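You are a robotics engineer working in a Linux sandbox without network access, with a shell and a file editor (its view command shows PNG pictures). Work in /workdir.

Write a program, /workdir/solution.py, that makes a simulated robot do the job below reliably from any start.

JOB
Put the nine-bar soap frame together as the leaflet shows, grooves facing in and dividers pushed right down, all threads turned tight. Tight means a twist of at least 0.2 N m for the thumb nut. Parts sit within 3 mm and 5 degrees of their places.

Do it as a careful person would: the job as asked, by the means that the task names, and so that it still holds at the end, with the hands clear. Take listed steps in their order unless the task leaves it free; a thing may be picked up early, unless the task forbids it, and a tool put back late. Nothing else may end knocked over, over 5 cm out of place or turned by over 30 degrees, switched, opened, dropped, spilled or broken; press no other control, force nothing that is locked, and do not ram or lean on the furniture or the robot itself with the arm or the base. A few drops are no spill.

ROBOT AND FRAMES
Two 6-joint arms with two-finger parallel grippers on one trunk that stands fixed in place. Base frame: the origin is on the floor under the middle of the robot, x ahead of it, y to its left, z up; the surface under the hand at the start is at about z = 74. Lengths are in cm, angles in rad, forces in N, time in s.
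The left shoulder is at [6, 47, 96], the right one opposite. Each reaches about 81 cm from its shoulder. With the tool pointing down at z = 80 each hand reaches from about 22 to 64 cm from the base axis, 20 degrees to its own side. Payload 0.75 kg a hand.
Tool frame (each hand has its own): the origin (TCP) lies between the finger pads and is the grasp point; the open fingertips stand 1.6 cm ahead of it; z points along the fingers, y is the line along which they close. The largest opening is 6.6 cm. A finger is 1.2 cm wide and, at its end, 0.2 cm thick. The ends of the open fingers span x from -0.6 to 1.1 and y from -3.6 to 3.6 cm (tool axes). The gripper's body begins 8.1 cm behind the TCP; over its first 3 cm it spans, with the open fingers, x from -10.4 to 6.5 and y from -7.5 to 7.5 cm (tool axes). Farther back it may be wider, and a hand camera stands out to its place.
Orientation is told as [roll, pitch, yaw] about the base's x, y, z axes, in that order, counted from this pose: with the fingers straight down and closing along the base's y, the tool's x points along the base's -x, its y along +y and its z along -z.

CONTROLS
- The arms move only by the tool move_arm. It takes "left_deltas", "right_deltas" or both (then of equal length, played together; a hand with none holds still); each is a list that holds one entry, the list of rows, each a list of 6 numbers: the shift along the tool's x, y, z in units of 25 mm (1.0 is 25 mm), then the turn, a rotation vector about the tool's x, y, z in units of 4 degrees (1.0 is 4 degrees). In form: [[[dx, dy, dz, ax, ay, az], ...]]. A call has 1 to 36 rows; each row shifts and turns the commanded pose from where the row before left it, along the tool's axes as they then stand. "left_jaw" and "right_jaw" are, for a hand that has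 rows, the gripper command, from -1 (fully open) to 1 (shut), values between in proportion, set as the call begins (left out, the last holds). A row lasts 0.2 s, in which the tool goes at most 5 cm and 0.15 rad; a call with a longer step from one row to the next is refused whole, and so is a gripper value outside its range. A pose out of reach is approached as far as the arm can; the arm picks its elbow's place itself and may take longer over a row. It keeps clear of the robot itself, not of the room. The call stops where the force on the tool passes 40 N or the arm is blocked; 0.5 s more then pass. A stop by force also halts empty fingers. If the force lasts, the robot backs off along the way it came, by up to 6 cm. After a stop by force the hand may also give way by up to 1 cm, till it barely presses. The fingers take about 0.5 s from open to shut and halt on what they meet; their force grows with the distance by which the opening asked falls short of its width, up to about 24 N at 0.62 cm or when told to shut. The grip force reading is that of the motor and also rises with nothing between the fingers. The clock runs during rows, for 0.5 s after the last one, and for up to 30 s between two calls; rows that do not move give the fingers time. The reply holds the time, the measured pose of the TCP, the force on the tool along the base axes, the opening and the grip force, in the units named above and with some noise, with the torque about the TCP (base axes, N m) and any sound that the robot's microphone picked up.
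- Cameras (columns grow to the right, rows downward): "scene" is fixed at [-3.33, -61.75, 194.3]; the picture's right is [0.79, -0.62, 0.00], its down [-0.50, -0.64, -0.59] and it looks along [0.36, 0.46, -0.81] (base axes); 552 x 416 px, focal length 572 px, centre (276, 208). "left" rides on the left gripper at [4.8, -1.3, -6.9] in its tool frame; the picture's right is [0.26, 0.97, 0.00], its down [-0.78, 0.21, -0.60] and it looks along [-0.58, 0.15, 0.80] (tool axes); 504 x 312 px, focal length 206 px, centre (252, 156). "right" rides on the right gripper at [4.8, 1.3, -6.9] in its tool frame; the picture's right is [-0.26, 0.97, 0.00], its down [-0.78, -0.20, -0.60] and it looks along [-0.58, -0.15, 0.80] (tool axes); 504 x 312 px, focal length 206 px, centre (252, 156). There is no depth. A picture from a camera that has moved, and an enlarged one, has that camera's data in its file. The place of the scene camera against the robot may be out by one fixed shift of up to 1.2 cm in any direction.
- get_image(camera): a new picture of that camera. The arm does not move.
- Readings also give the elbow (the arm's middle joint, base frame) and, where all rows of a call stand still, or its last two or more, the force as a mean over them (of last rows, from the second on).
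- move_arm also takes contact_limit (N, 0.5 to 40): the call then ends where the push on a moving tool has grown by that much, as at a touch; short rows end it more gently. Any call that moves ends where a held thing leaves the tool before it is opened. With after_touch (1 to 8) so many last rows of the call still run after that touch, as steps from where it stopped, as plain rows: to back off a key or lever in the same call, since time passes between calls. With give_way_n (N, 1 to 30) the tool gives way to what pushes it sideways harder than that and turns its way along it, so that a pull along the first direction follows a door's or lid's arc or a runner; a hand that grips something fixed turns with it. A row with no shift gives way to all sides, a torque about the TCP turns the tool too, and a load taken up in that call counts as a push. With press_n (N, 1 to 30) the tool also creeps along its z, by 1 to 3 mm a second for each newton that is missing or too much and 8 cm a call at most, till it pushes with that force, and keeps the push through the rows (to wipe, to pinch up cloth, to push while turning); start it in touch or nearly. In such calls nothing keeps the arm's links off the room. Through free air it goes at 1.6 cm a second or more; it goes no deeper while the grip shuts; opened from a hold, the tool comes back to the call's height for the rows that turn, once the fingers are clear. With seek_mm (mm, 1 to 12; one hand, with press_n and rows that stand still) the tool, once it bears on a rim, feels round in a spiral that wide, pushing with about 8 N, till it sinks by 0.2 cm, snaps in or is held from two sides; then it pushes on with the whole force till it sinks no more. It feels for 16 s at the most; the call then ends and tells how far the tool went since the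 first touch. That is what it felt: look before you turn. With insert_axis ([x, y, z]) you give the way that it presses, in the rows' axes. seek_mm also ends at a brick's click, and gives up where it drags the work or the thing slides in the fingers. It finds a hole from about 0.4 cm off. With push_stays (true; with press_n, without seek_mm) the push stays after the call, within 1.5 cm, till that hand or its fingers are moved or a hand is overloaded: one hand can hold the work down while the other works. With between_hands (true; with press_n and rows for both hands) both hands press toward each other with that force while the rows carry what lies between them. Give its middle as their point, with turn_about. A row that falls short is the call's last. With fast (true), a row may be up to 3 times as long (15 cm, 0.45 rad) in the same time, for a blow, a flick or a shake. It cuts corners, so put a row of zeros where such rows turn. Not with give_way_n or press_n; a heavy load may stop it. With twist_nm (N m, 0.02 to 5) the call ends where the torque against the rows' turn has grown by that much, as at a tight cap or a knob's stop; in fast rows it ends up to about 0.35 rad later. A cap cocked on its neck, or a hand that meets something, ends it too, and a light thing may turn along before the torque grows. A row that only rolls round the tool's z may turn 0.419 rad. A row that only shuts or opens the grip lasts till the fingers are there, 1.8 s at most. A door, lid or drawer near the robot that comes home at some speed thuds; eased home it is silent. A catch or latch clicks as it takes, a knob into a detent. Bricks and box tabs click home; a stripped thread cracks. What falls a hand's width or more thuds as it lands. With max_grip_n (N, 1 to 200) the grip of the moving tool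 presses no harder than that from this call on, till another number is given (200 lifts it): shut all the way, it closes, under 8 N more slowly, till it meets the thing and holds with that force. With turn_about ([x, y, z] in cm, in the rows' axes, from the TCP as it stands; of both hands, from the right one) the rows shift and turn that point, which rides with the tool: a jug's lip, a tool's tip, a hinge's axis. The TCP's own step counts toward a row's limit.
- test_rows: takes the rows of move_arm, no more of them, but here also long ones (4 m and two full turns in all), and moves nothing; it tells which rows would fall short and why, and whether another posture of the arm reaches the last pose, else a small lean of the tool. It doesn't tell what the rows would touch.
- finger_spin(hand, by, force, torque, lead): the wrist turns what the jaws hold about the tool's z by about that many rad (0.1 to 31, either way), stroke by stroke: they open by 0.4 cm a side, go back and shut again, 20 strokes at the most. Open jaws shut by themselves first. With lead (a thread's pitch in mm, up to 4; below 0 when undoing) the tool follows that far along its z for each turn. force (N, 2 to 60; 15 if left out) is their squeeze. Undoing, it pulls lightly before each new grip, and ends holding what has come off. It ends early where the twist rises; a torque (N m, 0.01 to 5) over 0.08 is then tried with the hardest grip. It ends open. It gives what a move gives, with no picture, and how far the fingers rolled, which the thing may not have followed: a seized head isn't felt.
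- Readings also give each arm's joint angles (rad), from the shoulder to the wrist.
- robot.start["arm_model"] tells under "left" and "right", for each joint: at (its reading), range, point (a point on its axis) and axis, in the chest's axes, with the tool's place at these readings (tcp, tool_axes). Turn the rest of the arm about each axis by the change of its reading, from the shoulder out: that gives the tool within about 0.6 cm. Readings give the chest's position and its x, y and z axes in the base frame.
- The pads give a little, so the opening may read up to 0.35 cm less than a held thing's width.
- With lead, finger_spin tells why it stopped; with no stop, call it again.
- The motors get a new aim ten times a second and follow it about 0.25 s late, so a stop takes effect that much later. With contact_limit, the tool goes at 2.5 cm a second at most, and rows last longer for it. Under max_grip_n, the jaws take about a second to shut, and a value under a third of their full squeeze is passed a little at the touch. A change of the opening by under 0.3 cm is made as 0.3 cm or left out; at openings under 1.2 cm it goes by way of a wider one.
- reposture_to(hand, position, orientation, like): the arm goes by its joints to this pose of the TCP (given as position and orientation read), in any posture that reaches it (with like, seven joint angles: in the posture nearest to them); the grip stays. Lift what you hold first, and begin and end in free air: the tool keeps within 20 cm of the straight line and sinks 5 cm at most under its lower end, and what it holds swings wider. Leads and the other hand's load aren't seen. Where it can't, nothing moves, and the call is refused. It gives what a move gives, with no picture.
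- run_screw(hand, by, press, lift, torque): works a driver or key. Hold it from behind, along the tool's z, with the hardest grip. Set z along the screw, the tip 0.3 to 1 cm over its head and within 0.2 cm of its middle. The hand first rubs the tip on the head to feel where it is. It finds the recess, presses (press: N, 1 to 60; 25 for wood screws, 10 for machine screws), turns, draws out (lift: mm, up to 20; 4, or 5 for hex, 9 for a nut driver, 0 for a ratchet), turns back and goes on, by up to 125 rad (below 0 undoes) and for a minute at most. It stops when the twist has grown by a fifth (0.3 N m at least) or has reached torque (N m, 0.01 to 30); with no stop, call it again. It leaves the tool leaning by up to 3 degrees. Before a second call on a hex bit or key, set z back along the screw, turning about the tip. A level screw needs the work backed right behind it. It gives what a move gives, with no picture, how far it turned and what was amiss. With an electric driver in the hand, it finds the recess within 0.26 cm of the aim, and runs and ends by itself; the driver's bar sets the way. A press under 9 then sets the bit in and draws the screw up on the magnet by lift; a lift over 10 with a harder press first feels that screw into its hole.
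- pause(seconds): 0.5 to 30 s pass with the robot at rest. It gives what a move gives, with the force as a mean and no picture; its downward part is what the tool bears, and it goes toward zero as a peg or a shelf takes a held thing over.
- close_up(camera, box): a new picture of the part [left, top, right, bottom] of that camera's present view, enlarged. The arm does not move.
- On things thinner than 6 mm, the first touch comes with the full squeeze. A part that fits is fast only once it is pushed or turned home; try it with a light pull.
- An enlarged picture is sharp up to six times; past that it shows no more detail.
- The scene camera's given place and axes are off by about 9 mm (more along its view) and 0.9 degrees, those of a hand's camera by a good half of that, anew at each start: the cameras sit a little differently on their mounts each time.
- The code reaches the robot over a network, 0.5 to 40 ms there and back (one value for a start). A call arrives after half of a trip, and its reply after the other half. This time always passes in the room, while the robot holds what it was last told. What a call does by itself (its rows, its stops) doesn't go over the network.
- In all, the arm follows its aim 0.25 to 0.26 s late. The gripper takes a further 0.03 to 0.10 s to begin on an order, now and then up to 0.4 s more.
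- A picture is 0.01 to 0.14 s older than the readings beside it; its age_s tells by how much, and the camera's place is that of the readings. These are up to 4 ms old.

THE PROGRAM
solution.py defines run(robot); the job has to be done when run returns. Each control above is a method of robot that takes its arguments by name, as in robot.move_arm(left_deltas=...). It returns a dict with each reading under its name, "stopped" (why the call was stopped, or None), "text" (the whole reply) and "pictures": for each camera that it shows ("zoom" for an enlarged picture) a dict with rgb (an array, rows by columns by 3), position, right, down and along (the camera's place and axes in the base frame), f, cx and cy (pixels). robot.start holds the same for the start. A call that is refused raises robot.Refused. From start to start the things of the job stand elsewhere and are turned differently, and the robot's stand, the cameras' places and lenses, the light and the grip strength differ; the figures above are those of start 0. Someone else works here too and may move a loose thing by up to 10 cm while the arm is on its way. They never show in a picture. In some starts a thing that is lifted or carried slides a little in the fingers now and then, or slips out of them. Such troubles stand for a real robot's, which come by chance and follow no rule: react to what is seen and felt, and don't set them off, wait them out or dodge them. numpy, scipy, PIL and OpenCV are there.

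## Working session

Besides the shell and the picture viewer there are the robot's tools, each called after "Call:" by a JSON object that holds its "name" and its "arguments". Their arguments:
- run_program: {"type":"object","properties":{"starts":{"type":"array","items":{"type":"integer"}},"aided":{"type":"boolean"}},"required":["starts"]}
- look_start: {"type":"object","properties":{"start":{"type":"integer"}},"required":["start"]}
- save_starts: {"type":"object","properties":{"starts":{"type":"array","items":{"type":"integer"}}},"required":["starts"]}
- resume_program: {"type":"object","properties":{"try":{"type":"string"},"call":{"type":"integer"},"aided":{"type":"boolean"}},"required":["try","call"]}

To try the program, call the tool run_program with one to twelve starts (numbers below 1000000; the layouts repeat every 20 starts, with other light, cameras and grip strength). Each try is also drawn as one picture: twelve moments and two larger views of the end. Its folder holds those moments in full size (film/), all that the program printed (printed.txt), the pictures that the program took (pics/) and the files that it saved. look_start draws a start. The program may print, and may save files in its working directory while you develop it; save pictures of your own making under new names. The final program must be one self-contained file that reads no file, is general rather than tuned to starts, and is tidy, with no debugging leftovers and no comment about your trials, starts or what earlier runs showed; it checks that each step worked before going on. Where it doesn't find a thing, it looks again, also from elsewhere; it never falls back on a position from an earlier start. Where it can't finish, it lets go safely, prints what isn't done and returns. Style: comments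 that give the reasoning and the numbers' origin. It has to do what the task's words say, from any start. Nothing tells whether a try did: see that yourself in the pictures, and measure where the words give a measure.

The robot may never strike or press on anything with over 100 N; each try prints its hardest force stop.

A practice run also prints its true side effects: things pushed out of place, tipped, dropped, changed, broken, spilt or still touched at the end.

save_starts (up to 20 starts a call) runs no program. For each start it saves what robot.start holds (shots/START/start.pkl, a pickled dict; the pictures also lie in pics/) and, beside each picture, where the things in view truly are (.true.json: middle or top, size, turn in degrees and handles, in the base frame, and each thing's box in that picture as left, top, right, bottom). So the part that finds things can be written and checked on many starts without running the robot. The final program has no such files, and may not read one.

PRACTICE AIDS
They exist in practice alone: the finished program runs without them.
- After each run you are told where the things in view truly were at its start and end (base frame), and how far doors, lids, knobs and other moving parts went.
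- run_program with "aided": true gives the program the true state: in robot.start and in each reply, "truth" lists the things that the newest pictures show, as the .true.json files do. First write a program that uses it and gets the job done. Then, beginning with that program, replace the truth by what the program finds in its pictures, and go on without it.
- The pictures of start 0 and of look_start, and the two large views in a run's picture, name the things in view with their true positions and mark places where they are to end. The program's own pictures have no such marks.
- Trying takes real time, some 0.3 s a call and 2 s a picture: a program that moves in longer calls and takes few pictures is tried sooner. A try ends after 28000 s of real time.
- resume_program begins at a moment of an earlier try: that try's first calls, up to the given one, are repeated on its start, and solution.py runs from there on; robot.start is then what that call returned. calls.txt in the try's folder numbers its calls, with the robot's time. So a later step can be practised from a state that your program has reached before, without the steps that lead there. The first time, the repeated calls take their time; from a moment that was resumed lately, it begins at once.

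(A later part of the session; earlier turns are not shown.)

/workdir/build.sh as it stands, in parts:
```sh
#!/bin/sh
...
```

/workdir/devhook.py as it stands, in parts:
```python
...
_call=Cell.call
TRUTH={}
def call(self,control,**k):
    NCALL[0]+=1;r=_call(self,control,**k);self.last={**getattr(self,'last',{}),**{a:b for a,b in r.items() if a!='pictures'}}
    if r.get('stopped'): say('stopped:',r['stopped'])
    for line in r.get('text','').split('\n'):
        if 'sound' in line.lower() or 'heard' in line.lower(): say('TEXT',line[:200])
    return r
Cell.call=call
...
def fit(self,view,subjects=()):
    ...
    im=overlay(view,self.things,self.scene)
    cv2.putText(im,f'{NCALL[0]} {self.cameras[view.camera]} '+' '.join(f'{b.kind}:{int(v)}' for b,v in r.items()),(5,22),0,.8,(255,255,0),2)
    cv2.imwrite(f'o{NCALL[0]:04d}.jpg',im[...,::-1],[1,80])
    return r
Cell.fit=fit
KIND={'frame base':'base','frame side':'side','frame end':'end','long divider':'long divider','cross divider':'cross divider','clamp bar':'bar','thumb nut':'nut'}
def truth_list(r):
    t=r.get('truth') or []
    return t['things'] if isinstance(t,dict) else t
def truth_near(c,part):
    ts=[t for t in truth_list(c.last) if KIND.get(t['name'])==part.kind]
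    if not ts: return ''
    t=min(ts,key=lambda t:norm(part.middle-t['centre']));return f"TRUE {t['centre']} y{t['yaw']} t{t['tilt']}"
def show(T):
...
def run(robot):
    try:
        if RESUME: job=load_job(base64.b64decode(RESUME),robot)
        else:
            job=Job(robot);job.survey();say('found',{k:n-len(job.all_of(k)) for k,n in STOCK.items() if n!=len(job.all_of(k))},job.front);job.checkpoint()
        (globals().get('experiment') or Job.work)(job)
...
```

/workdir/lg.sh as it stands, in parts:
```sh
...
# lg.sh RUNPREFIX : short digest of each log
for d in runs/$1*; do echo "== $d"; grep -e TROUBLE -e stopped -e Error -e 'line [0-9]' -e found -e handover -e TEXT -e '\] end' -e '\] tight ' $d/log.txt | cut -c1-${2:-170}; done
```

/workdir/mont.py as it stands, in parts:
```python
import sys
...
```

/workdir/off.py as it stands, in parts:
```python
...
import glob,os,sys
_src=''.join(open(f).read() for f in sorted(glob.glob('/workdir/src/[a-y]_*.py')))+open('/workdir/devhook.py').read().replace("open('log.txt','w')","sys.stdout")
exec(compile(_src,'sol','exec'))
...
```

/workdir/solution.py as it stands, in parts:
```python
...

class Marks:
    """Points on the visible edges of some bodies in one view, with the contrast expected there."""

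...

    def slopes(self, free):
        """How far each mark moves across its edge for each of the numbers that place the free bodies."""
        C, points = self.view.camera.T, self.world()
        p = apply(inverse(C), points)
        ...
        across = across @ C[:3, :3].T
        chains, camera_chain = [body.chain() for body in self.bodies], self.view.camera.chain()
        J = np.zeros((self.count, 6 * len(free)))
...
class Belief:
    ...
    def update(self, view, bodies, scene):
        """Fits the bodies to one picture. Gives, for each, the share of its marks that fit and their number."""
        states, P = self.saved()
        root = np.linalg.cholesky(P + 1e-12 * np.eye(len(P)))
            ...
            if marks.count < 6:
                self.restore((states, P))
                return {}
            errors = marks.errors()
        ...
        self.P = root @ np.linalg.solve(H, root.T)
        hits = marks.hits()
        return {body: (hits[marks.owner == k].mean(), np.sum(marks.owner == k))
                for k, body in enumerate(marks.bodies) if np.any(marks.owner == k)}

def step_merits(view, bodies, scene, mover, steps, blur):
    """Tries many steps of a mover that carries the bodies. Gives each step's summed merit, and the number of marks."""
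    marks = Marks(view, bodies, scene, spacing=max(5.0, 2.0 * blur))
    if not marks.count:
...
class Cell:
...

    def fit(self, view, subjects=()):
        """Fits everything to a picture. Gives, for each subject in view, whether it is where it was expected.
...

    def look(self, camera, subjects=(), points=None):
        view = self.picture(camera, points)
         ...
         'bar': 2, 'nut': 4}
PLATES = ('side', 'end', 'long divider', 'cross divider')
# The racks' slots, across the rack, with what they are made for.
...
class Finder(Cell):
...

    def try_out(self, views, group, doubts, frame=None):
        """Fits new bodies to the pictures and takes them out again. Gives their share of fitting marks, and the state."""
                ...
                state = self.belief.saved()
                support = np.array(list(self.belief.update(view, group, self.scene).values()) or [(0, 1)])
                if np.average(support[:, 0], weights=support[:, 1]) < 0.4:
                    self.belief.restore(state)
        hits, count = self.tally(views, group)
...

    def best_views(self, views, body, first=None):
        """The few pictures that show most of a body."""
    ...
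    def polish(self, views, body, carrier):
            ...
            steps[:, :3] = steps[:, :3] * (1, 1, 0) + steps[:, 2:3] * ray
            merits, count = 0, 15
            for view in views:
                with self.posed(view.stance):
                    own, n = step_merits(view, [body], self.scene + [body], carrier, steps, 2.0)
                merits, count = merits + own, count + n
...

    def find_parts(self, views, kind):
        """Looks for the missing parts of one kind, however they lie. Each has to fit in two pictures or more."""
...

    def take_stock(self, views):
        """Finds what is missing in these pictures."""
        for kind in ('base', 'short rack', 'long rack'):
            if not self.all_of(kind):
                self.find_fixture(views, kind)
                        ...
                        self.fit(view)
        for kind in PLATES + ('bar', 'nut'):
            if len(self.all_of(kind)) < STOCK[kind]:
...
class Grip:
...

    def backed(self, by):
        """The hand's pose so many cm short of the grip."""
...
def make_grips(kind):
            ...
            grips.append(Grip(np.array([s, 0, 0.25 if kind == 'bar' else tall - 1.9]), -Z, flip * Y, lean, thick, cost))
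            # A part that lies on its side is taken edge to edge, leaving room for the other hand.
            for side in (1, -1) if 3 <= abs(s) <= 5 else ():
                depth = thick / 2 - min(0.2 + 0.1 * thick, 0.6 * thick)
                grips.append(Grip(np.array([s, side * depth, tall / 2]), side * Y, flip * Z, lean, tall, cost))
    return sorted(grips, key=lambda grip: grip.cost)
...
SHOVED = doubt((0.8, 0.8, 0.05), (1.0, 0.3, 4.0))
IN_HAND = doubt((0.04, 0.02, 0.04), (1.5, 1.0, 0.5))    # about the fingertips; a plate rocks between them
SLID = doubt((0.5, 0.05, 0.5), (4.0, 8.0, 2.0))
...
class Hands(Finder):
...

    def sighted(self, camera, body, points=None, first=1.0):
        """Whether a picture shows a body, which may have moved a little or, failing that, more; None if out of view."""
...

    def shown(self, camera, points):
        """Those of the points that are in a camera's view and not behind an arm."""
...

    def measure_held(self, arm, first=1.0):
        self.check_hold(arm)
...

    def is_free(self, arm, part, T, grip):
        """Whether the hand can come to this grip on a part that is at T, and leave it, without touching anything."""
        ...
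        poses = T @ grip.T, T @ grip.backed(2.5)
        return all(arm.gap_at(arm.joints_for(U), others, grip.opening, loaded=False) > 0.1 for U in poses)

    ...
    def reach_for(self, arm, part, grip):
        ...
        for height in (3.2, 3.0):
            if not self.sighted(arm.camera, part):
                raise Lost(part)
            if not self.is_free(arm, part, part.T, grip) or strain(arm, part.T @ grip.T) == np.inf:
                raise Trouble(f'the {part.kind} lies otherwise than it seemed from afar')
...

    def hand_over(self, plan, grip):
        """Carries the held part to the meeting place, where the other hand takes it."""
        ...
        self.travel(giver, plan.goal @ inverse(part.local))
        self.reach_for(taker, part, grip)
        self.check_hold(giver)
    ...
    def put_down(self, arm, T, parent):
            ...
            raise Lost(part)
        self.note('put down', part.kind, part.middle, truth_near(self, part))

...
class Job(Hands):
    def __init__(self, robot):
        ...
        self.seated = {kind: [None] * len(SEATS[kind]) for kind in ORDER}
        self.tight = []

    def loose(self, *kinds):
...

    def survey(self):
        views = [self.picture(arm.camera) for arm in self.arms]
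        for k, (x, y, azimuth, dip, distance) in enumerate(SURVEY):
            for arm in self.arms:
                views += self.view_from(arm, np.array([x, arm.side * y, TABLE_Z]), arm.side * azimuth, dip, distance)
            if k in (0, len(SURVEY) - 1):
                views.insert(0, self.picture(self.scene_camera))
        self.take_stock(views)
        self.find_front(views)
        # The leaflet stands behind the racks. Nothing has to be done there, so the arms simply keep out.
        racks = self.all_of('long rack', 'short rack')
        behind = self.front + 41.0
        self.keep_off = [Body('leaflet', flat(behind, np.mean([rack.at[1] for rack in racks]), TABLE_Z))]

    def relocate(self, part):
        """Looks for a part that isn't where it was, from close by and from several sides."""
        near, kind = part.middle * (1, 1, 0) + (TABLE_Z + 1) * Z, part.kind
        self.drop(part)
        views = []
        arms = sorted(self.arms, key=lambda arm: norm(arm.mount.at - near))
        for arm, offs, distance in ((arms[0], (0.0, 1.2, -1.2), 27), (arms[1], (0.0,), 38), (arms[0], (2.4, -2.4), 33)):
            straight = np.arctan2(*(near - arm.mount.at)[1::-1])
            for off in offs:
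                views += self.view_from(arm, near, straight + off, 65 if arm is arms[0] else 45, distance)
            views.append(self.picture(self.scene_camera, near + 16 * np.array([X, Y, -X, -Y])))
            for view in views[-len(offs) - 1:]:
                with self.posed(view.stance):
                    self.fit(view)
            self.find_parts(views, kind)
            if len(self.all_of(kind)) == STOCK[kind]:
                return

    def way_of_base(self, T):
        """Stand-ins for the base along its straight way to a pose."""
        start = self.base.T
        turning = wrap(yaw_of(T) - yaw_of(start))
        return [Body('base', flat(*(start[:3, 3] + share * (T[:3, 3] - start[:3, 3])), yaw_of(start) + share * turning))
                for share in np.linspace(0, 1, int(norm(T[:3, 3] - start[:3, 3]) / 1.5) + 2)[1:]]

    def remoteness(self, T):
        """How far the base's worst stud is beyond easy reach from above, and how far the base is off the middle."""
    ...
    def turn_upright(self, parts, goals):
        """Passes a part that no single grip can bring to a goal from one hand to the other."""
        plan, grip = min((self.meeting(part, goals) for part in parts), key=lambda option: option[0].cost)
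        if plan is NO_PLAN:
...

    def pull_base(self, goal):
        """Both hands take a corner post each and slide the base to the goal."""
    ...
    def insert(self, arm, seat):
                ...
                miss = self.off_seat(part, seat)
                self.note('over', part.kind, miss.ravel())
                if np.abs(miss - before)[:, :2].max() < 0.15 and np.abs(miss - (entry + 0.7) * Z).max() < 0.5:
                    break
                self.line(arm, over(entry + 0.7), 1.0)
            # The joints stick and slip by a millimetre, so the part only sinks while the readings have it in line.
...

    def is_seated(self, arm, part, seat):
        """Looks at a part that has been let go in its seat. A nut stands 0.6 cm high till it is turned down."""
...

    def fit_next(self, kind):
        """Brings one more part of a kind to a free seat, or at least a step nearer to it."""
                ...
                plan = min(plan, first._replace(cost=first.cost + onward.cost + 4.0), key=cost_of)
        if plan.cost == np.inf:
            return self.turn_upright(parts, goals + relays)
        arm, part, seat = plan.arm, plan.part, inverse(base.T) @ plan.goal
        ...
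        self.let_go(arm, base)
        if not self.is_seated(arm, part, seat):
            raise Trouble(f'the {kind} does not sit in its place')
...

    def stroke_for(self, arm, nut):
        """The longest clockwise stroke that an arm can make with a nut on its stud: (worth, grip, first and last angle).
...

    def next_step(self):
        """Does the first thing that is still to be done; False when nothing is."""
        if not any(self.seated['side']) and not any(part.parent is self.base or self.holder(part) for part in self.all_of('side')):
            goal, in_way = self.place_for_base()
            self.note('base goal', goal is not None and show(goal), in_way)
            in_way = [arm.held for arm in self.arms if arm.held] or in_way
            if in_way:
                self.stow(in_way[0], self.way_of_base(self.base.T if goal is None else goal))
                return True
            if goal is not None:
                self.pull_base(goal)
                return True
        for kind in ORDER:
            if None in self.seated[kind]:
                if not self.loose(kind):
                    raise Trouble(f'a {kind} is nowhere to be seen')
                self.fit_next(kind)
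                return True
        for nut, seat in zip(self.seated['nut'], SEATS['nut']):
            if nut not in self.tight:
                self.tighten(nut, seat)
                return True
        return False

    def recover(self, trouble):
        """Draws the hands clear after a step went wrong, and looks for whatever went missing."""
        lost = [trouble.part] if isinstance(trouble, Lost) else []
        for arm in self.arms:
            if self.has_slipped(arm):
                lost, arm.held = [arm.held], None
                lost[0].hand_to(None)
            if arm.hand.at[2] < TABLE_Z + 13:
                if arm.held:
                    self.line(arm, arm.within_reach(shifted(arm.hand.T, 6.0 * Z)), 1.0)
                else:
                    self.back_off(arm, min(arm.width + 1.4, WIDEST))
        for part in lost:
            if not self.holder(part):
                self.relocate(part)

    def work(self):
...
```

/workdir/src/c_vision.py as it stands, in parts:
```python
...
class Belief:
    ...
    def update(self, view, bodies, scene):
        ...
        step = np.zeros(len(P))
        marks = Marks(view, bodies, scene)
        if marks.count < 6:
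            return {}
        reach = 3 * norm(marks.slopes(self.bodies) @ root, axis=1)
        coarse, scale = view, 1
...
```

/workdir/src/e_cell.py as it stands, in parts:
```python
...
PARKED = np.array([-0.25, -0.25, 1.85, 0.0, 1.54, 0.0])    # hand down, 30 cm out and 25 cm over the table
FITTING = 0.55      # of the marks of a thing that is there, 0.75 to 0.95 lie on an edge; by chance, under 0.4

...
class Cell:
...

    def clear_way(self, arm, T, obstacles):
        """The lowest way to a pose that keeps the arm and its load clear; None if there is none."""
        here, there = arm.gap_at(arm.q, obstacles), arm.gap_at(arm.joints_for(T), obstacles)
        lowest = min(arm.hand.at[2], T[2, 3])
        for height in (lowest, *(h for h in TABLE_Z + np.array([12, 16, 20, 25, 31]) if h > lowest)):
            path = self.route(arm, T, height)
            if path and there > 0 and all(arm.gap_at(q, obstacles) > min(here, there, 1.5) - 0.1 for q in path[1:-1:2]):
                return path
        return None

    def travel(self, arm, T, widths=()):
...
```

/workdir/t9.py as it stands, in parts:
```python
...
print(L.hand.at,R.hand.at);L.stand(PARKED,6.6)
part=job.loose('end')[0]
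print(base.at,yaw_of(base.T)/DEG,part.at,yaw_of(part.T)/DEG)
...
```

```bash
cd /workdir && cp -r src old/src_0430 && python3 - <<'E'
import re
def sub(f,a,b,n=1):
    s=open(f).read(); assert s.count(a)>=1,(f,a); open(f,'w').write(s.replace(a,b) if n==0 else s.replace(a,b,n))
# swept clearance
sub('src/e_cell.py','''    def clear_way(self, arm, T, obstacles):
        """The lowest way to a pose that keeps the arm and its load clear; None if there is none."""
        here, there = arm.gap_at(arm.q, obstacles), arm.gap_at(arm.joints_for(T), obstacles)
        lowest = min(arm.hand.at[2], T[2, 3])
        for height in (lowest, *(h for h in TABLE_Z + np.array([12, 16, 20, 25, 31]) if h > lowest)):
            path = self.route(arm, T, height)
            if path and there > 0 and all(arm.gap_at(q, obstacles) > min(here, there, 1.5) - 0.1 for q in path[1:-1:2]):
                return path
        return None
''','''    def is_clear(self, arm, path, obstacles, ends):
        """Whether the arm and its load keep CLEARANCE all along a path, or less only above its tight ends.

        Each test tells how far nothing can be hit, and the next one is made there.
        """
        path = np.array([arm.q] + path)
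        poses = [arm.pose_at(q) for q in path]
        shifts = np.diff([T[:3, 3] for T in poses], axis=0)
        # Nothing that the hand carries lies more than 15 cm from the TCP.
        swings = 15.0 * np.array([norm(step_between(A, B)[3:]) for A, B in zip(poses, poses[1:])])
        way, across = (np.r_[0, np.cumsum(norm(shifts * axes, axis=1) + swings + 1e-6)] for axes in (1, (1, 1, 0)))
        along = 0.5
        while along < way[-1]:
            done = np.interp(along, way, across)
            needed = min(CLEARANCE, *(np.minimum(ends, 0.8) - 0.25 + 0.4 * np.array([done, across[-1] - done])))
            spare = arm.gap_at(np.array([np.interp(along, way, joint) for joint in path.T]), obstacles) - needed
            if spare < 0:
                return False
            along += spare + 0.6
        return True

    def clear_way(self, arm, T, obstacles):
        """The lowest way to a pose that keeps the arm and its load clear; None if there is none."""
        ends = arm.gap_at(arm.q, obstacles), arm.gap_at(arm.joints_for(T), obstacles)
        lowest = min(arm.hand.at[2], T[2, 3])
        for height in (lowest, *(h for h in TABLE_Z + np.array([12, 15, 18, 21, 25, 31]) if h > lowest)) if ends[1] > 0 else ():
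            path = self.route(arm, T, height)
            if path and self.is_clear(arm, path, obstacles, ends):
                return path
        return None
''')
sub('src/e_cell.py','''FITTING = 0.55 ''','''CLEARANCE = 2.2     # on its way the hand strays from its path by up to a centimetre
FITTING = 0.55 ''')
sub('src/c_vision.py','''        marks = Marks(view, bodies, scene)
        if marks.count < 6:
            return {}
        reach''','''        marks = Marks(view, bodies, scene) if bodies else None
        if not marks or marks.count < 6:
            return {}
        reach''')
# recorder
sub('devhook.py','''    NCALL[0]+=1;r=_call(self,control,**k);''','''    NCALL[0]+=1;r=_call(self,control,**k);record(control,k,r);''')
sub('devhook.py','''TRUTH={}
''','''TRUTH={}
def lean_reply(r): return {**{a:b for a,b in r.items() if a!='pictures'},'pictures':{n:{**p,'rgb':int(np.asarray(p['rgb']).sum())} for n,p in (r.get('pictures') or {}).items()}}
def record(control,k,r):
    if not OFFLINE:
        with open('replies.pkl','ab') as f: pickle.dump((NCALL[0],control,k,lean_reply(r)),f)
OFFLINE=False
''')
sub('devhook.py','''    try:
        if RESUME''','''    record('start',{},robot.start)
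    try:
        if RESUME''')
open('off.py','a').write('''OFFLINE=True
from PIL import Image
class Done(Exception): pass
class Replay:
    """Plays a run's recorded replies back; at(call) sets where to go on."""
    def __init__(s,run):
        s.dir=sorted(glob.glob(f'/workdir/runs/*{run}*'))[-1];s.log={};f=open(s.dir+'/replies.pkl','rb');s.sums=None;s.stop=1e9
        while True:
            try: e=pickle.load(f)
            except EOFError: break
            s.log[e[0] if e[1]!='start' else 'start']=e
    def full(s,r):
        if s.sums is None and r['pictures']:
            p=s.dir+'/sums.pkl'
            if not os.path.exists(p): pickle.dump({int(np.asarray(Image.open(f).convert('RGB')).sum()):f for f in glob.glob(s.dir+'/pics/*.png')},open(p,'wb'))
            s.sums=pickle.load(open(p,'rb'))
        return {**r,'pictures':{n:{**p,'rgb':np.asarray(Image.open(s.sums[p['rgb']]).convert('RGB'))} for n,p in r['pictures'].items()}}
    @property
    def start(s): return s.full(s.log['start'][3])
    def __getattr__(s,n):
        def f(**k):
            e=s.log.get(NCALL[0])
            if not e or e[1]!=n or NCALL[0]>s.stop: raise Done(f'{NCALL[0]}: asked {n}, recorded {e and e[1]}')
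            return s.full(e[3])
        return f
def again(run,call=0,stop=1e9):
    """The job as at a checkpoint, with a robot that replays the run; overlays go to /tmp/ov."""
    r=Replay(run);r.stop=stop;os.makedirs('/tmp/ov',exist_ok=True);os.chdir('/tmp/ov');os.system('rm -f /tmp/ov/*')
    if not call: NCALL[0]=0;return Job(r)
    return load_job(open(f'{r.dir}/ck{call:04d}.bin','rb').read(),r)
''')
E
sed -i 's/^run=sorted(glob.glob(.runs\/\*.+sys.argv\[1\]+.\*.))\[-1\]/run="\/tmp\/ov" if sys.argv[1]=="off" else sorted(glob.glob("runs\/*"+sys.argv[1]+"*"))[-1]/' ov.py; head -4 ov.py; sed -i 's/^part=job.loose/import time\npart=job.loose/; s/path=job.clear_way(R,U,job.obstacles)/t0=time.time();path=job.clear_way(R,U,job.obstacles);print(time.time()-t0)/; s/for q in path: print.*/print(max(R.pose_at(q)[2,3] for q in path))/' t9.py; OPENBLAS_NUM_THREADS=1 python3 t9.py; python3 ov.py 026_start43 4 0.4 380-470 | cut -c1-600; grep -v servo runs/026_start43/log.txt | cut -c1-170 | tail -32
```

```text
import sys,glob
from mont import mont
run="/tmp/ov" if sys.argv[1]=="off" else sorted(glob.glob("runs/*"+sys.argv[1]+"*"))[-1];fs=sorted(glob.glob(run+'/o*.jpg'))
sel=[]
[30.36  2.31 97.42] [ 38.54 -12.12  86.07]
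[38.16 -1.78 74.  ] 89.78005213242784 [ 58.8  -27.84  74.82] 89.63995273015323
0.1631171703338623
[38.16 -1.78 76.  ] 89.78005213242784 22
92.00000000000001
0.15819001197814941
[35.16 -1.77 76.  ] 89.78005213242784 22
92.00000000000003
0.16813063621520996
[41.16 -1.79 76.  ] 89.78005213242784 21
92.00000000000003
runs/026_start43 []
[20 83s] found {} 23.5
[20 83s] checkpoint t 28.1
[20 84s] base goal [ 32.5  -14.68  74.  ] [ 0.  0. 90.] [bar, nut]
[20 92s] handover left 1.2 [3.35 0.95 0.6 ] [   0.    127.28 -127.28] [-1.35  0.    1.8 ] [180.   0.   0.] [30.37  8.21 95.58] [ 40.73 -23.51 -56.77]
[28 104s] shut bar 1.09 [-0.    0.03  0.02] [-0.    0.08  0.07]
[32 111s] TROUBLE a bar is not where it was
[32 111s] base goal [ 32.5  -14.68  74.  ] [ 0.  0. 90.] [nut]
[32 114s] handover left 1.2 [3.35 0.95 0.6 ] [   0.    127.28 -127.28] [-1.35  0.    1.8 ] [180.   0.   0.] [30.37  8.21 95.58] [ 40.73 -23.51 -56.77]
[36 122s] TROUBLE a bar is not where it was
[36 122s] base goal [ 32.5  -14.68  74.  ] [ 0.  0. 90.] [nut]
[36 125s] handover left 1.2 [3.35 0.95 0.6 ] [   0.    127.28 -127.28] [-1.35  0.    1.8 ] [180.   0.   0.] [30.37  8.21 95.58] [ 40.73 -23.51 -56.77]
[40 132s] TROUBLE a bar is not where it was
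[40 132s] base goal [ 32.5  -14.68  74.  ] [ 0.  0. 90.] [nut]
[40 135s] handover left 1.2 [3.35 0.95 0.6 ] [   0.    127.28 -127.28] [-1.35  0.    1.8 ] [180.   0.   0.] [30.37  8.21 95.58] [ 40.73 -23.51 -56.77]
[44 143s] TROUBLE a bar is not where it was
[44 143s] base goal [ 32.5  -14.68  74.  ] [ 0.  0. 90.] [nut]
[44 145s] handover left 1.2 [3.35 0.95 0.6 ] [   0.    127.28 -127.28] [-1.35  0.    1.8 ] [180.   0.   0.] [30.37  8.21 95.58] [ 40.73 -23.51 -56.77]
[48 153s] TROUBLE a bar is not where it was
[48 153s] base goal [ 32.5  -14.68  74.  ] [ 0.  0. 90.] [nut]
[48 156s] handover left 1.2 [3.35 0.95 0.6 ] [   0.    127.28 -127.28] [-1.35  0.    1.8 ] [180.   0.   0.] [30.37  8.21 95.58] [ 40.73 -23.51 -56.77]
[52 163s] TROUBLE a bar is not where it was
[54 168s] endTraceback (most recent call last):
  File "/workdir/ov.py", line 7, in <module>
    print(run,[f[-8:-4] for f in sel]);mont(sel,'view/a.png',int(sys.argv[2]),float(sys.argv[3]))
                                       ~~~~^^^^^^^^^^^^^^^^^^^^^^^^^^^^^^^^^^^^^^^^^^^^^^^^^^^^^^
  File "/workdir/mont.py", line 6, in mont
    w=max(i.width for i in ims);h=max(i.height for i in ims)
ValueError: max() iterable argument is empty
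```

```bash
cd /workdir && python3 ov.py 026_start43 3 0.5 20-36 && ls runs/026_start43/film
```

```text
runs/026_start43 ['0020', '0023', '0025', '0032', '0036']
00_0s.png
01_7s.png
02_18s.png
03_28s.png
04_66s.png
05_77s.png
06_101s.png
07_118s.png
08_135s.png
09_143s.png
10_169s.png
11_187s.png
```

View /workdir/view/a.png

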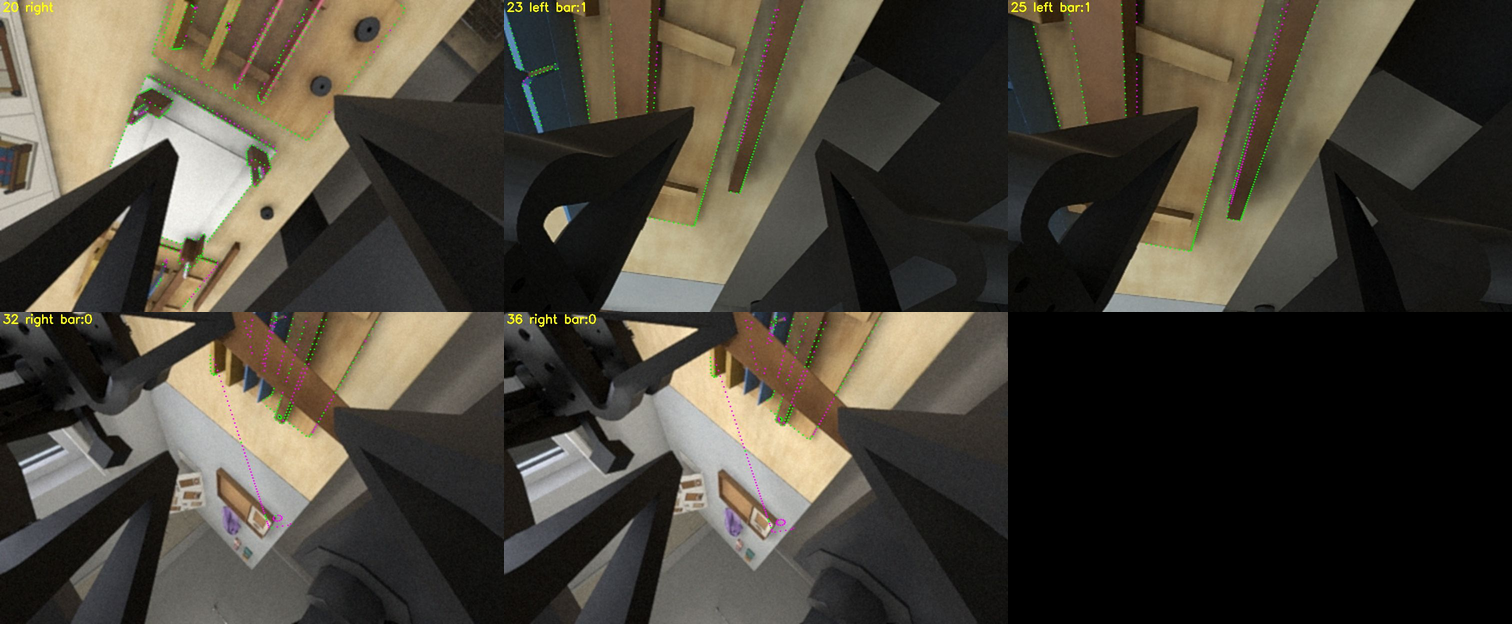

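```bash
cd /workdir && cat > sub.py <<'E'
def sub(f,a,b):
    f='/workdir/'+(f if f.endswith('.py') else __import__('glob').glob(f'/workdir/src/{f}_*')[0][9:]); s=open(f).read(); assert s.count(a)==1,(f,s.count(a),a[:80]); open(f,'w').write(s.replace(a,b))
def swap(f,start,end,new):
    """replace from the text start up to (not including) the text end"""
    f='/workdir/'+(f if f.endswith('.py') else __import__('glob').glob(f'/workdir/src/{f}_*')[0][9:]); s=open(f).read(); assert s.count(start)==1,(f,s.count(start),start)
    i=s.index(start); j=len(s) if end is None else s.index(end,i+1); open(f,'w').write(s[:i]+new+s[j:])
E
python3 - <<'E'
from sub import *
# --- vision: support of a group, also in its weakest direction
sub('c','''    def slopes(self, free):''','''    def support(self, group):
        """How well a group of bodies fits. One that has slid along itself still fits with most marks, but not in that direction."""
        own = np.isin(self.owner, [k for k, body in enumerate(self.bodies) if body in group])
        if not own.any():
            return Support(0.0, 0.0, 0)
        hits, pull = self.hits()[own], self.pulls()[own] @ group[0].T[:3, :3]
        weights = np.minimum(4 * pull ** 2 / np.sum(pull ** 2, axis=1, keepdims=True), 1)
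        return Support(hits.mean(), np.min((hits @ weights + 3) / (weights.sum(0) + 4)), len(hits))

    def pulls(self):
        """How far each mark moves across its edge for a shift along each of the base frame's axes."""
        C = self.view.camera.T
        p = apply(inverse(C), self.world())
        return np.c_[self.normal, -np.sum(self.normal * p[:, :2], axis=1) / p[:, 2]] * self.view.f / p[:, 2:] @ C[:3, :3].T

    def slopes(self, free):''')
swap('c','''        C, points = self.view.camera.T, self.world()''','''        chains, camera_chain''','''        points, across = self.world(), self.pulls()
''')
sub('c','''class Marks:
''','''Support = collections.namedtuple('Support', 'share weakest count')


class Marks:
''')
swap('c','''        """Fits the bodies to one picture. Gives, for each''','''        states, P''','''        """Fits the bodies to one picture. Gives their marks, or None if too few are in view."""
''')
sub('c','''        if not marks or marks.count < 6:
            return {}''','''        if not marks or marks.count < 6:
            return None''')
sub('c','''                self.restore((states, P))
                return {}''','''                self.restore((states, P))
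                return None''')
swap('c','''        hits = marks.hits()
        return {body:''','''

def step_merits''','''        return marks
''')
swap('e','''    def fit(self, view, subjects=()):''','''    def look(''','''    def with_load(self, body, but=()):
        """A body and the things that sit in it."""
        return [body] + [thing for thing in self.things if thing.parent is body and thing not in but]

    def fit(self, view, subjects=()):
        """Fits everything to a picture. Gives the support of each subject that is in view.

        What doesn't fit is left out of the update, so that it can't drag the rest along.
        """
        bodies = self.things + [finger for arm in self.arms if arm.camera is view.camera and arm.width > 6.4
                                for finger in arm.fingers]
        before = self.belief.saved()
        marks = self.belief.update(view, bodies, self.scene)
        if not marks:
            return {}
        groups = {body: self.with_load(body, subjects) for body in bodies}
        supports = {body: marks.support(group) for body, group in groups.items()}
        misfits = [body for body, support in supports.items() if support.count and support.share < FITTING]
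        if any(body in subjects or supports[body].count > 30 for body in misfits):
            self.belief.restore(before)
            strays = [thing for body in misfits for thing in groups[body]]
            self.belief.update(view, [body for body in bodies if body not in strays], self.scene)
        return {body: supports[body] for body in subjects if supports[body].count >= 12}

''')
swap('f','''                support = np.array(list(self.belief.update''','''                    self.belief.restore(state)''','''                marks = self.belief.update(view, group, self.scene)
                if marks and marks.support(group).share < 0.4:
''')
sub('f','''    def best_views(self''','''    def refind(self, views, fixture):
        """Looks for the base or a rack, with all that sits in it, as far round its last place as it may have been pushed."""
        group, start, before = self.with_load(fixture), fixture.T, self.belief.saved()
        steps = grid((11.0, 0.6), (11.0, 0.6), 0, 0, 0, (36 * DEG, 3 * DEG))
        merits = self.merits(views, group, fixture, steps, 0.35)
        trials = [(FITTING, before)]
        for _, T in distinct([(merits[k], start @ step_pose(steps[k])) for k in np.argsort(-merits)[:300]], 0, 0)[:4]:
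            self.belief.restore(before)
            fixture.put(T)
            self.belief.reset(fixture, doubt((0.7, 0.7, 0.01), (0.02, 0.02, 3.0)))
            self.fit_all(views, [fixture])
            hits, count = self.tally(views, group)
            trials.append((hits.sum() / (count.sum() + 10), self.belief.saved()))
        self.note('refind', fixture.kind, [round(trial[0], 2) for trial in trials])
        self.belief.restore(max(trials, key=lambda trial: trial[0])[1])

    def best_views(self''')
sub('f','''    def try_out(self''','''    def merits(self, views, bodies, mover, steps, blur):
        """For each step of a mover that carries the bodies, how well they fit the pictures, blurred by so many cm."""
        merits, count = np.zeros(len(steps)), 15
        for view in views:
            with self.posed(view.stance):
                pixels = np.clip(blur * view.f / norm(mover.at - view.camera.at), 1.5, 8.0)
                own, n = step_merits(view, bodies, self.scene + [b for b in bodies if b not in self.things], mover, steps, pixels)
            merits, count = merits + own, count + n
        return merits / count

    def fit_all(self, views, subjects=()):
        for view in views:
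            with self.posed(view.stance):
                self.fit(view, subjects)

    def try_out(self''')
swap('f','''            merits, count = 0, 15
            for view in views:
                with self.posed(view.stance):
                    own, n = step_merits(view, [body]''','''    def find_parts''','''            merits = self.merits(views, [body], carrier, steps, 0.25)
            carrier.local = carrier.local @ step_pose(steps[merits.argmax()])
        return merits.max()

''')
swap('f','''        for kind in ('base', 'short rack', 'long rack'):
            if not self.all_of(kind):''','''        for kind in PLATES + ''','''        for kind in FIXTURES:
            if not self.all_of(kind):
                self.find_fixture(views, kind)
                self.fit_all(views)
''')
sub('f','''PLATES = (''','''FIXTURES = ('base', 'short rack', 'long rack')
PLATES = (''')
sub('f','''    def take_stock(self''','''    def missing(self, *kinds):
        return [kind for kind in kinds or STOCK if len(self.all_of(kind)) < STOCK[kind]]

    def take_stock(self''')
sub('f','''        for kind in FIXTURES:
            if not self.all_of(kind):
                self.find_fixture(views, kind)
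                self.fit_all(views)
        for kind in PLATES + ('bar', 'nut'):
            if len(self.all_of(kind)) < STOCK[kind]:
                self.find_parts(views, kind)
''','''        for kind in self.missing(*FIXTURES):
            self.find_fixture(views, kind)
            self.fit_all(views)
        for kind in self.missing(*PLATES, 'bar', 'nut'):
            self.find_parts(views, kind)
''')
# --- grips
sub('g','''            # A part that lies on its side is taken edge to edge, leaving room for the other hand.
            for side in (1, -1) if 3 <= abs(s) <= 5 else ():''','''            # A part that lies on its side is taken edge to edge. It turns more easily there, being thin.
            for side in (1, -1) if abs(s) <= 4 else ():''')
sub('g','''side * Y, flip * Z, lean, tall, cost))''','''side * Y, flip * Z, lean, tall, 3 * cost))''')
sub('g','''    def backed(self''','''    def as_measured(self, T):
        grip = copy.copy(self)
        grip.T = T
        return grip

    def backed(self''')
# --- hands
swap('h','''    def sighted(self''','''    def shown(''','''    def slack_of(self, body):
        """How little and how much a body may have moved unnoticed, and in which frame that is told."""
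        if self.holder(body):
            return IN_HAND, SLID, fingertips(self.holder(body))
        return (0.3 * NUDGED * LEVEL, SHOVED * LEVEL, body.T) if body is self.base else (NUDGED, SHOVED, level_frame(body))

    def sighted(self, camera, body, points=None, first=1.0):
        """Whether a picture shows a body, which may have moved a little or, failing that, more; None if out of view.

        The base is checked in the same way each time, since all the work is aimed by it.
        """
        view, base, before = self.picture(camera, points), self.base, self.belief.saved()

        def attempt(slacks):
            self.belief.restore(before)
            for thing, slack in slacks.items():
                self.belief.loosen(thing, slack, frame=self.slack_of(thing)[2])
            return self.fit(view, list(slacks)), slacks, self.belief.saved()

        if not view:
            return None
        seen, slacks, state = attempt({thing: first * self.slack_of(thing)[0] for thing in (base, body)})
        for thing in list(slacks):
            if thing in seen and min(seen[thing][:2]) < FITTING and (thing is body or seen[thing].count > 60):
                wider = attempt(slacks | {thing: self.slack_of(thing)[1]})
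                if thing in wider[0] and sum(wider[0][thing][:2]) > sum(seen[thing][:2]) + 0.15:
                    self.note('wider', thing, np.array(seen[thing]), np.array(wider[0][thing]))
                    seen, slacks, state = wider
        self.belief.restore(state if body not in seen or seen[body].share >= FITTING else before)
        if body is not base and base in seen and seen[base].count > 150 and seen[base].share < 0.45:
            raise Lost(base)
        return seen[body].share >= FITTING if body in seen else None

''')
swap('h','''    def measure_held(self''','''    def is_free(''','''    def find_in_hand(self, arm):
        """Tries every way in which a part can have turned or slid between the fingertips, against all cameras."""
        part, pivot = arm.held, Body('carrier', pose((TIP_X, 0, TIP)), arm.hand)
        around = pivot.at + (part.shape.size[0] / 2 + 2) * np.r_[np.eye(3), -np.eye(3)]
        views = [self.picture(camera) for camera in (arm.camera, self.other(arm).camera)] + [self.picture(self.scene_camera, around)]
        part.hand_to(pivot)
        steps, trials = grid((2.0, 0.4), 0, (1.6, 0.4), 0, (7.5 * DEG, 1.5 * DEG), 0), []
        for angle in np.arange(-60, 61, 15) * DEG:
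            pivot.local = pose((TIP_X, 0, TIP), turn(Y * angle))
            merits = self.merits([view for view in views if view], [part], pivot, steps, 0.25)
            trials.append((merits.max(), pivot.local @ step_pose(steps[merits.argmax()])))
        self.note('in hand', np.array([trial[0] for trial in trials]))
        merit, found = max(trials, key=lambda trial: trial[0])
        pivot.local = found if merit > 0.3 else pose((TIP_X, 0, TIP))
        part.hand_to(arm.hand)
        self.belief.reset(part, 0.5 * SLID, fingertips(arm))

    def measure_held(self, arm, first=1.0):
        part = arm.held
        self.check_hold(arm)
        seen = self.measure(arm, part, first)
        if seen.count(False) >= seen.count(True):
            self.find_in_hand(arm)
            if not any(self.measure(arm, part, 0.0)):
                raise Lost(part)
        arm.grip = arm.grip.as_measured(inverse(part.local))

''')
sub('h','''IN_HAND = ''','''LEVEL = np.array([1, 1, 0, 0, 0, 1])
IN_HAND = ''')
swap('h','''    def hand_over(self''','''        self.reach_for(taker''','''    def hand_over(self, plan, goals):
        """Carries the held part to the meeting place, sees how it hangs by then, and has the other hand take it."""
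        giver, taker, part = plan.arm, self.other(plan.arm), plan.part
        self.travel(giver, plan.goal @ inverse(part.local))
        self.stand_by(taker, part.corners, [giver.hand.T])
        self.measure_held(giver)
        plan, grip = self.meeting(part, goals)
        if plan is NO_PLAN:
            raise Trouble(f'the {part.kind} hangs so that the other hand cannot take it')
        self.note('handover', giver.name, round(plan.cost, 1), show(plan.grip.T), show(grip.T), show(plan.goal))
        self.travel(giver, plan.goal @ inverse(part.local))
''')
sub('h','''        if not self.sighted(arm.camera, part):
            raise Lost(part)
        self.note('put down\'''','''        if not any(self.measure(arm, part)):
            raise Lost(part)
        self.note('put down\'''')
sub('h','''            if not self.sighted(arm.camera, part):
                raise Lost(part)
            if not self.is_free''','''            if not self.sighted(arm.camera, part) and not any(self.measure(arm, part)):
                raise Lost(part)
            if not self.is_free''')
# --- job
swap('i','''    def survey(self):''','''    def way_of_base(''','''    def survey(self):
        """Looks the table over for whatever is missing, each time from other sides."""
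        turned, self.surveys = 0.7 * self.surveys, self.surveys + 1
        views = [self.picture(arm.camera) for arm in self.arms]
        for k, (x, y, azimuth, dip, distance) in enumerate(SURVEY):
            for arm in self.arms:
                views += self.view_from(arm, np.array([x, arm.side * y, TABLE_Z]), arm.side * (azimuth - turned), dip, distance)
            if k in (0, len(SURVEY) - 1):
                views.insert(0, self.picture(self.scene_camera))
        self.take_stock(views)
        self.note('found', self.missing())
        if self.missing(*FIXTURES):
            raise Trouble(f'the {self.missing(*FIXTURES)[0]} is nowhere to be seen')
        if self.front is None:
            self.find_front(views)
            # The leaflet stands behind the racks. Nothing has to be done there, so the arms simply keep out.
            racks = self.all_of('long rack', 'short rack')
            self.keep_off = [Body('leaflet', flat(self.front + 41.0, np.mean([rack.at[1] for rack in racks]), TABLE_Z))]

    def review(self, views, near):
        """Checks the things round a spot against new pictures, and finds those anew that are no longer as they were."""
        def misfits(bodies, least):
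            hits, count = self.tally(views, bodies)
            return count.sum() > least and hits.sum() < 0.5 * count.sum()

        self.fit_all(views)
        for fixture in self.all_of(*FIXTURES):
            if norm(fixture.at - near) < 30 and misfits(self.with_load(fixture), 150):
                self.refind(views, fixture)
        for part in self.loose(*ORDER):
            if not self.holder(part) and gap([part], [Body('nut', pose(near))], enough=15.0) < 15 and misfits([part], 40):
                self.note('gone', part)
                self.drop(part)
        self.take_stock(views)

    def relocate(self, lost):
        """Looks for a thing that isn't where it was, from close by and from several sides."""
        near, views = lost.middle * (1, 1, 0) + (TABLE_Z + 1) * Z, []
        if lost.kind in ORDER and lost in self.loose(*ORDER):
            self.drop(lost)
        arms = sorted(self.arms, key=lambda arm: (arm.held is not None, norm(arm.mount.at - near)))
        for arm, offs, distance in ((arms[0], (0.0, 1.2, -1.2), 29), (arms[1], (0.0,), 38), (arms[0], (2.4, -2.4), 33)):
            straight = np.arctan2(*(near - arm.mount.at)[1::-1])
            for off in offs if not arm.held else ():
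                views += self.view_from(arm, near, straight + off, 65 if arm is arms[0] else 45, distance)
            self.park(arm)
            views += filter(None, [self.picture(self.scene_camera, near + 22 * np.array([X, Y, -X, -Y]))])
            self.review(views, near)
            self.note('relocated', lost, self.missing())
            if not self.missing(lost.kind):
                return

''')
sub('i','''        self.tight = []
''','''        self.tight, self.surveys = [], 0
''')
swap('i','''        plan, grip = min((self.meeting''','''    def pull_base''','''        plan = min((self.meeting(part, goals)[0] for part in parts), key=cost_of)
        if plan is NO_PLAN:
            raise Trouble(f'no hand can bring a {parts[0].kind} from where it lies to where it has to go')
        self.pick(plan)
        self.hand_over(plan, goals)

''')
swap('i','''    def is_seated(self''','''    def fit_next''','''    def book(self, part):
        """Notes a part as fitted if it sits in a free seat. A nut stands 0.6 cm high till it is turned down."""
        for k, seat in enumerate(SEATS[part.kind]):
            own = min((seat, seat @ HALF_TURN), key=lambda T: np.abs(self.off_seat(part, T)).max())
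            miss = self.off_seat(part, own)
            if (self.seated[part.kind][k] is None and part.T[2, 2] > 0.98 and np.abs(miss[:, :2]).max() < 0.3
                    and np.abs(miss[:, 2]).max() < (1.0 if part.kind == 'nut' else 0.3)):
                self.note('seated', part.kind, miss.ravel(), truth_near(self, part))
                self.seated[part.kind][k] = part
                part.hand_to(self.base)
                if part.kind != 'nut':
                    # Its guides hold it to within a millimetre, which makes it a landmark for the next parts.
                    part.local = seat
                    self.belief.reset(part, doubt((0.06, 0.04, 0.02), (0.7, 0.1, 0.2)))
                return True
        return False

''')
swap('i','''        if not self.is_seated(arm''','''    def stroke_for''','''        part.put(base.T @ seat @ pose(0.6 * Z * (kind == 'nut')))
        self.belief.reset(part, doubt((0.1, 0.1, 0.25), (1.5, 1.0, 0.4)))
        if not any(self.measure(arm, part, 0.0)):
            raise Lost(part)
        if not self.book(part):
            raise Trouble(f'the {kind} does not sit in its place: {self.off_seat(part, seat)}')

''')
sub('i','''        if plan.cost == np.inf:
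            return self.turn_upright(parts, goals + relays)''','''        if plan.cost == np.inf:
            return self.stow(parts[0], []) if self.holder(parts[0]) else self.turn_upright(parts, goals + relays)''')
sub('i','''                self.note('over', part.kind, miss.ravel())
''','''                self.note('over', part.kind, miss.ravel())
                if arm.margin(arm.joints_for(over(0))) < 0 or not self.is_free(arm, part, base.T @ seat, arm.grip, 0.0):
                    raise Trouble(f'the {part.kind} has turned in the fingers so that it cannot be put in')
''')
sub('h','''    def is_free(self, arm, part, T, grip):''','''    def is_free(self, arm, part, T, grip, room=0.1):''')
sub('h','''grip.opening, loaded=False) > 0.1 for U''','''grip.opening, loaded=False) > room for U''')
sub('i','''arm.grip, 0.0):''','''arm.grip, -0.2):''')
swap('i','''    def next_step(self):''',None,'''    def next_step(self):
        """Does the first thing that is still to be done; False when nothing is."""
        if self.front is None or self.surveys < 2 and self.missing() and not any(self.seated['side']):
            self.survey()
            return True
        if not any(self.seated['side']) and not any(part.parent is self.base or self.holder(part) for part in self.all_of('side')):
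            goal, in_way = self.place_for_base()
            self.note('base goal', goal is not None and show(goal), in_way)
            in_way = [arm.held for arm in self.arms if arm.held] or in_way
            if in_way:
                self.stow(in_way[0], self.way_of_base(self.base.T if goal is None else goal))
                return True
            if goal is not None:
                self.pull_base(goal)
                return True
        for kind in ORDER:
            if None in self.seated[kind]:
                if self.loose(kind):
                    self.fit_next(kind)
                else:
                    self.survey()
                    if not self.loose(kind):
                        raise Trouble(f'a {kind} is nowhere to be seen')
                return True
        for nut, seat in zip(self.seated['nut'], SEATS['nut']):
            if nut not in self.tight:
                self.tighten(nut, seat)
                return True
        return False

    def recover(self, trouble):
        """Draws the hands clear after a step went wrong, and looks for whatever went missing."""
        lost = [trouble.part] if isinstance(trouble, Lost) else []
        self.call('pause', seconds=1.0)
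        for arm in self.arms:
            if self.has_slipped(arm):
                lost, arm.held = [arm.held], None
                lost[0].hand_to(None)
            if arm.hand.at[2] < TABLE_Z + 13:
                if arm.held:
                    self.line(arm, arm.within_reach(shifted(arm.hand.T, 6.0 * Z)), 1.0)
                else:
                    self.back_off(arm, min(arm.width + 1.4, WIDEST))
        for part in lost:
            if not self.holder(part):
                self.relocate(part)
        for part in self.loose(*ORDER):
            if not self.holder(part):
                self.book(part)

    def progress(self):
        return len(self.tight) + sum(part is not None for parts in self.seated.values() for part in parts)

    def work(self):
        """Works through the steps. It gives up after MOST_TRIES steps in a row that add nothing to the frame."""
        trouble, tries, reached = None, 0, 0
        while tries < MOST_TRIES:
            try:
                if trouble:
                    handled, trouble = trouble, None
                    self.recover(handled)
                if not self.next_step():
                    break
                self.checkpoint()
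            except Trouble as error:
                self.note('TROUBLE', error)
                trouble, tries = error, tries + 1
            tries, reached = (tries + 1 if self.progress() <= reached else 0), max(reached, self.progress())
        for arm in self.arms:
            self.park(arm)
''')
sub('i','''PITCH = ''','''MOST_TRIES = 18      # clearing the base's way takes up to 8 steps; a step that fails counts twice
PITCH = ''')
sub('devhook.py','''job=Job(robot);job.survey();say('found',{k:n-len(job.all_of(k)) for k,n in STOCK.items() if n!=len(job.all_of(k))},job.front);job.checkpoint()''','job=Job(robot)')
sub('devhook.py',"f'{b.kind}:{int(v)}'","f'{b.kind}:{v[0]:.2f}/{v[1]:.2f}/{v[2]}'")
sub('devhook.py',"(5,22),0,.8,","(5,22),0,.75,")
sub('devhook.py',"""    cv2.imwrite(f'o{NCALL[0]:04d}.jpg',""","""    n=getattr(view,'n',NCALL[0]);cv2.imwrite(f'o{n:04d}.jpg',""")
sub('devhook.py',"""f'{NCALL[0]} {self.cameras""","""f'{getattr(view,"n",0)} {self.cameras""")
sub('devhook.py',"""Cell.fit=fit
""","""Cell.fit=fit
_picture=Cell.picture
def picture(self,*a):
    v=_picture(self,*a)
    if v: v.n=NCALL[0]
    return v
Cell.picture=picture
""")
E
sed -i "s/-e found/-e 'found \\\\[.[a-z]' -e wider -e 'in hand' -e refind -e gone -e relocated/" lg.sh; cat lg.sh; ./build.sh devhook.py && python3 -m pyflakes solution.py 2>/dev/null | head; sed -i 's/^exec(open(.dev.py.).read())/exec(open("dev.py").read());Finder.note=lambda *a:0/' t5.py; OPENBLAS_NUM_THREADS=1 timeout 500 python3 t5.py q 29 23 21 34
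```

```text
#!/bin/sh
# lg.sh RUNPREFIX : short digest of each log
for d in runs/$1*; do echo "== $d"; grep -e TROUBLE -e stopped -e Error -e 'line [0-9]' -e 'found \[.[a-z]' -e wider -e 'in hand' -e refind -e gone -e relocated -e handover -e TEXT -e '\] end' -e '\] tight ' $d/log.txt | cut -c1-${2:-170}; done
time 41 front-rack -19.5 29 missing {} ['nut err 1.1 tilt 0/0']
time 44 front-rack -19.9 23 missing {} ['bar err 54.2 tilt 44/0']
time 39 front-rack -19.5 21 missing {} ['long divider err 1.1 tilt 1/0', 'long divider err 1.2 tilt 1/0', 'side err 1.2 tilt 1/0', 'side err 1.2 tilt 1/0']
time 31 front-rack -20.0 34 missing {} []
```

```bash
cd /workdir && OPENBLAS_NUM_THREADS=1 timeout 500 python3 t5.py v 23 | grep -e bar | cut -c1-200
```

```text
  guess bar 0.79 [36.819 15.252 75.945]
    bar [88. 85. 77. 54.] [91. 85. 80. 55.] 0.95 [36.686 15.207 76.202] [ 0.018 -0.001  1.   ] 88.31512811605496
  guess bar 0.5 [40.467 71.639 74.388]
    bar [ 5. 23. 10. 14.] [ 7. 53. 11. 26.] 0.0 [40.599 71.829 73.977] [0.    0.001 1.   ] -0.314485990556639
    bar [ 6. 24. 11. 13.] [12. 54. 16. 27.] 0.0 [40.606 71.702 74.065] [0.004 0.034 0.999] -0.23811096891599257
    bar [17. 14. 25. 29.] [19. 33. 26. 31.] 0.71 [40.711 69.17  75.351] [-0.022 -0.689  0.724] -1.0741661369024988
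    bar [4. 0. 3. 0.] [10. 46. 13. 15.] 0.0 [40.467 71.639 74.388] [-0.004  0.5    0.866] 0.4257867919837003
    bar [ 8.  7. 13. 10.] [ 9. 53. 15. 14.] 0.0 [40.369 71.671 74.183] [ 0.01  -0.947  0.322] 0.4662068211886019
    bar [14. 30. 22. 30.] [19. 70. 26. 40.] 0.58 [40.604 68.662 75.616] [-0.017 -0.982  0.187] -0.8132513182853751
    bar [ 6.  2. 11. 17.] [ 8. 23. 13. 19.] 0.0 [40.683 71.51  74.189] [-0.001  0.851  0.524] 0.16234760942099824
  guess bar 0.49 [28.676  7.358 75.366]
  guess bar 0.48 [41.022 69.232 75.883]
time 45 front-rack -19.9 23 missing {} ['bar err 54.2 tilt 44/0']
```

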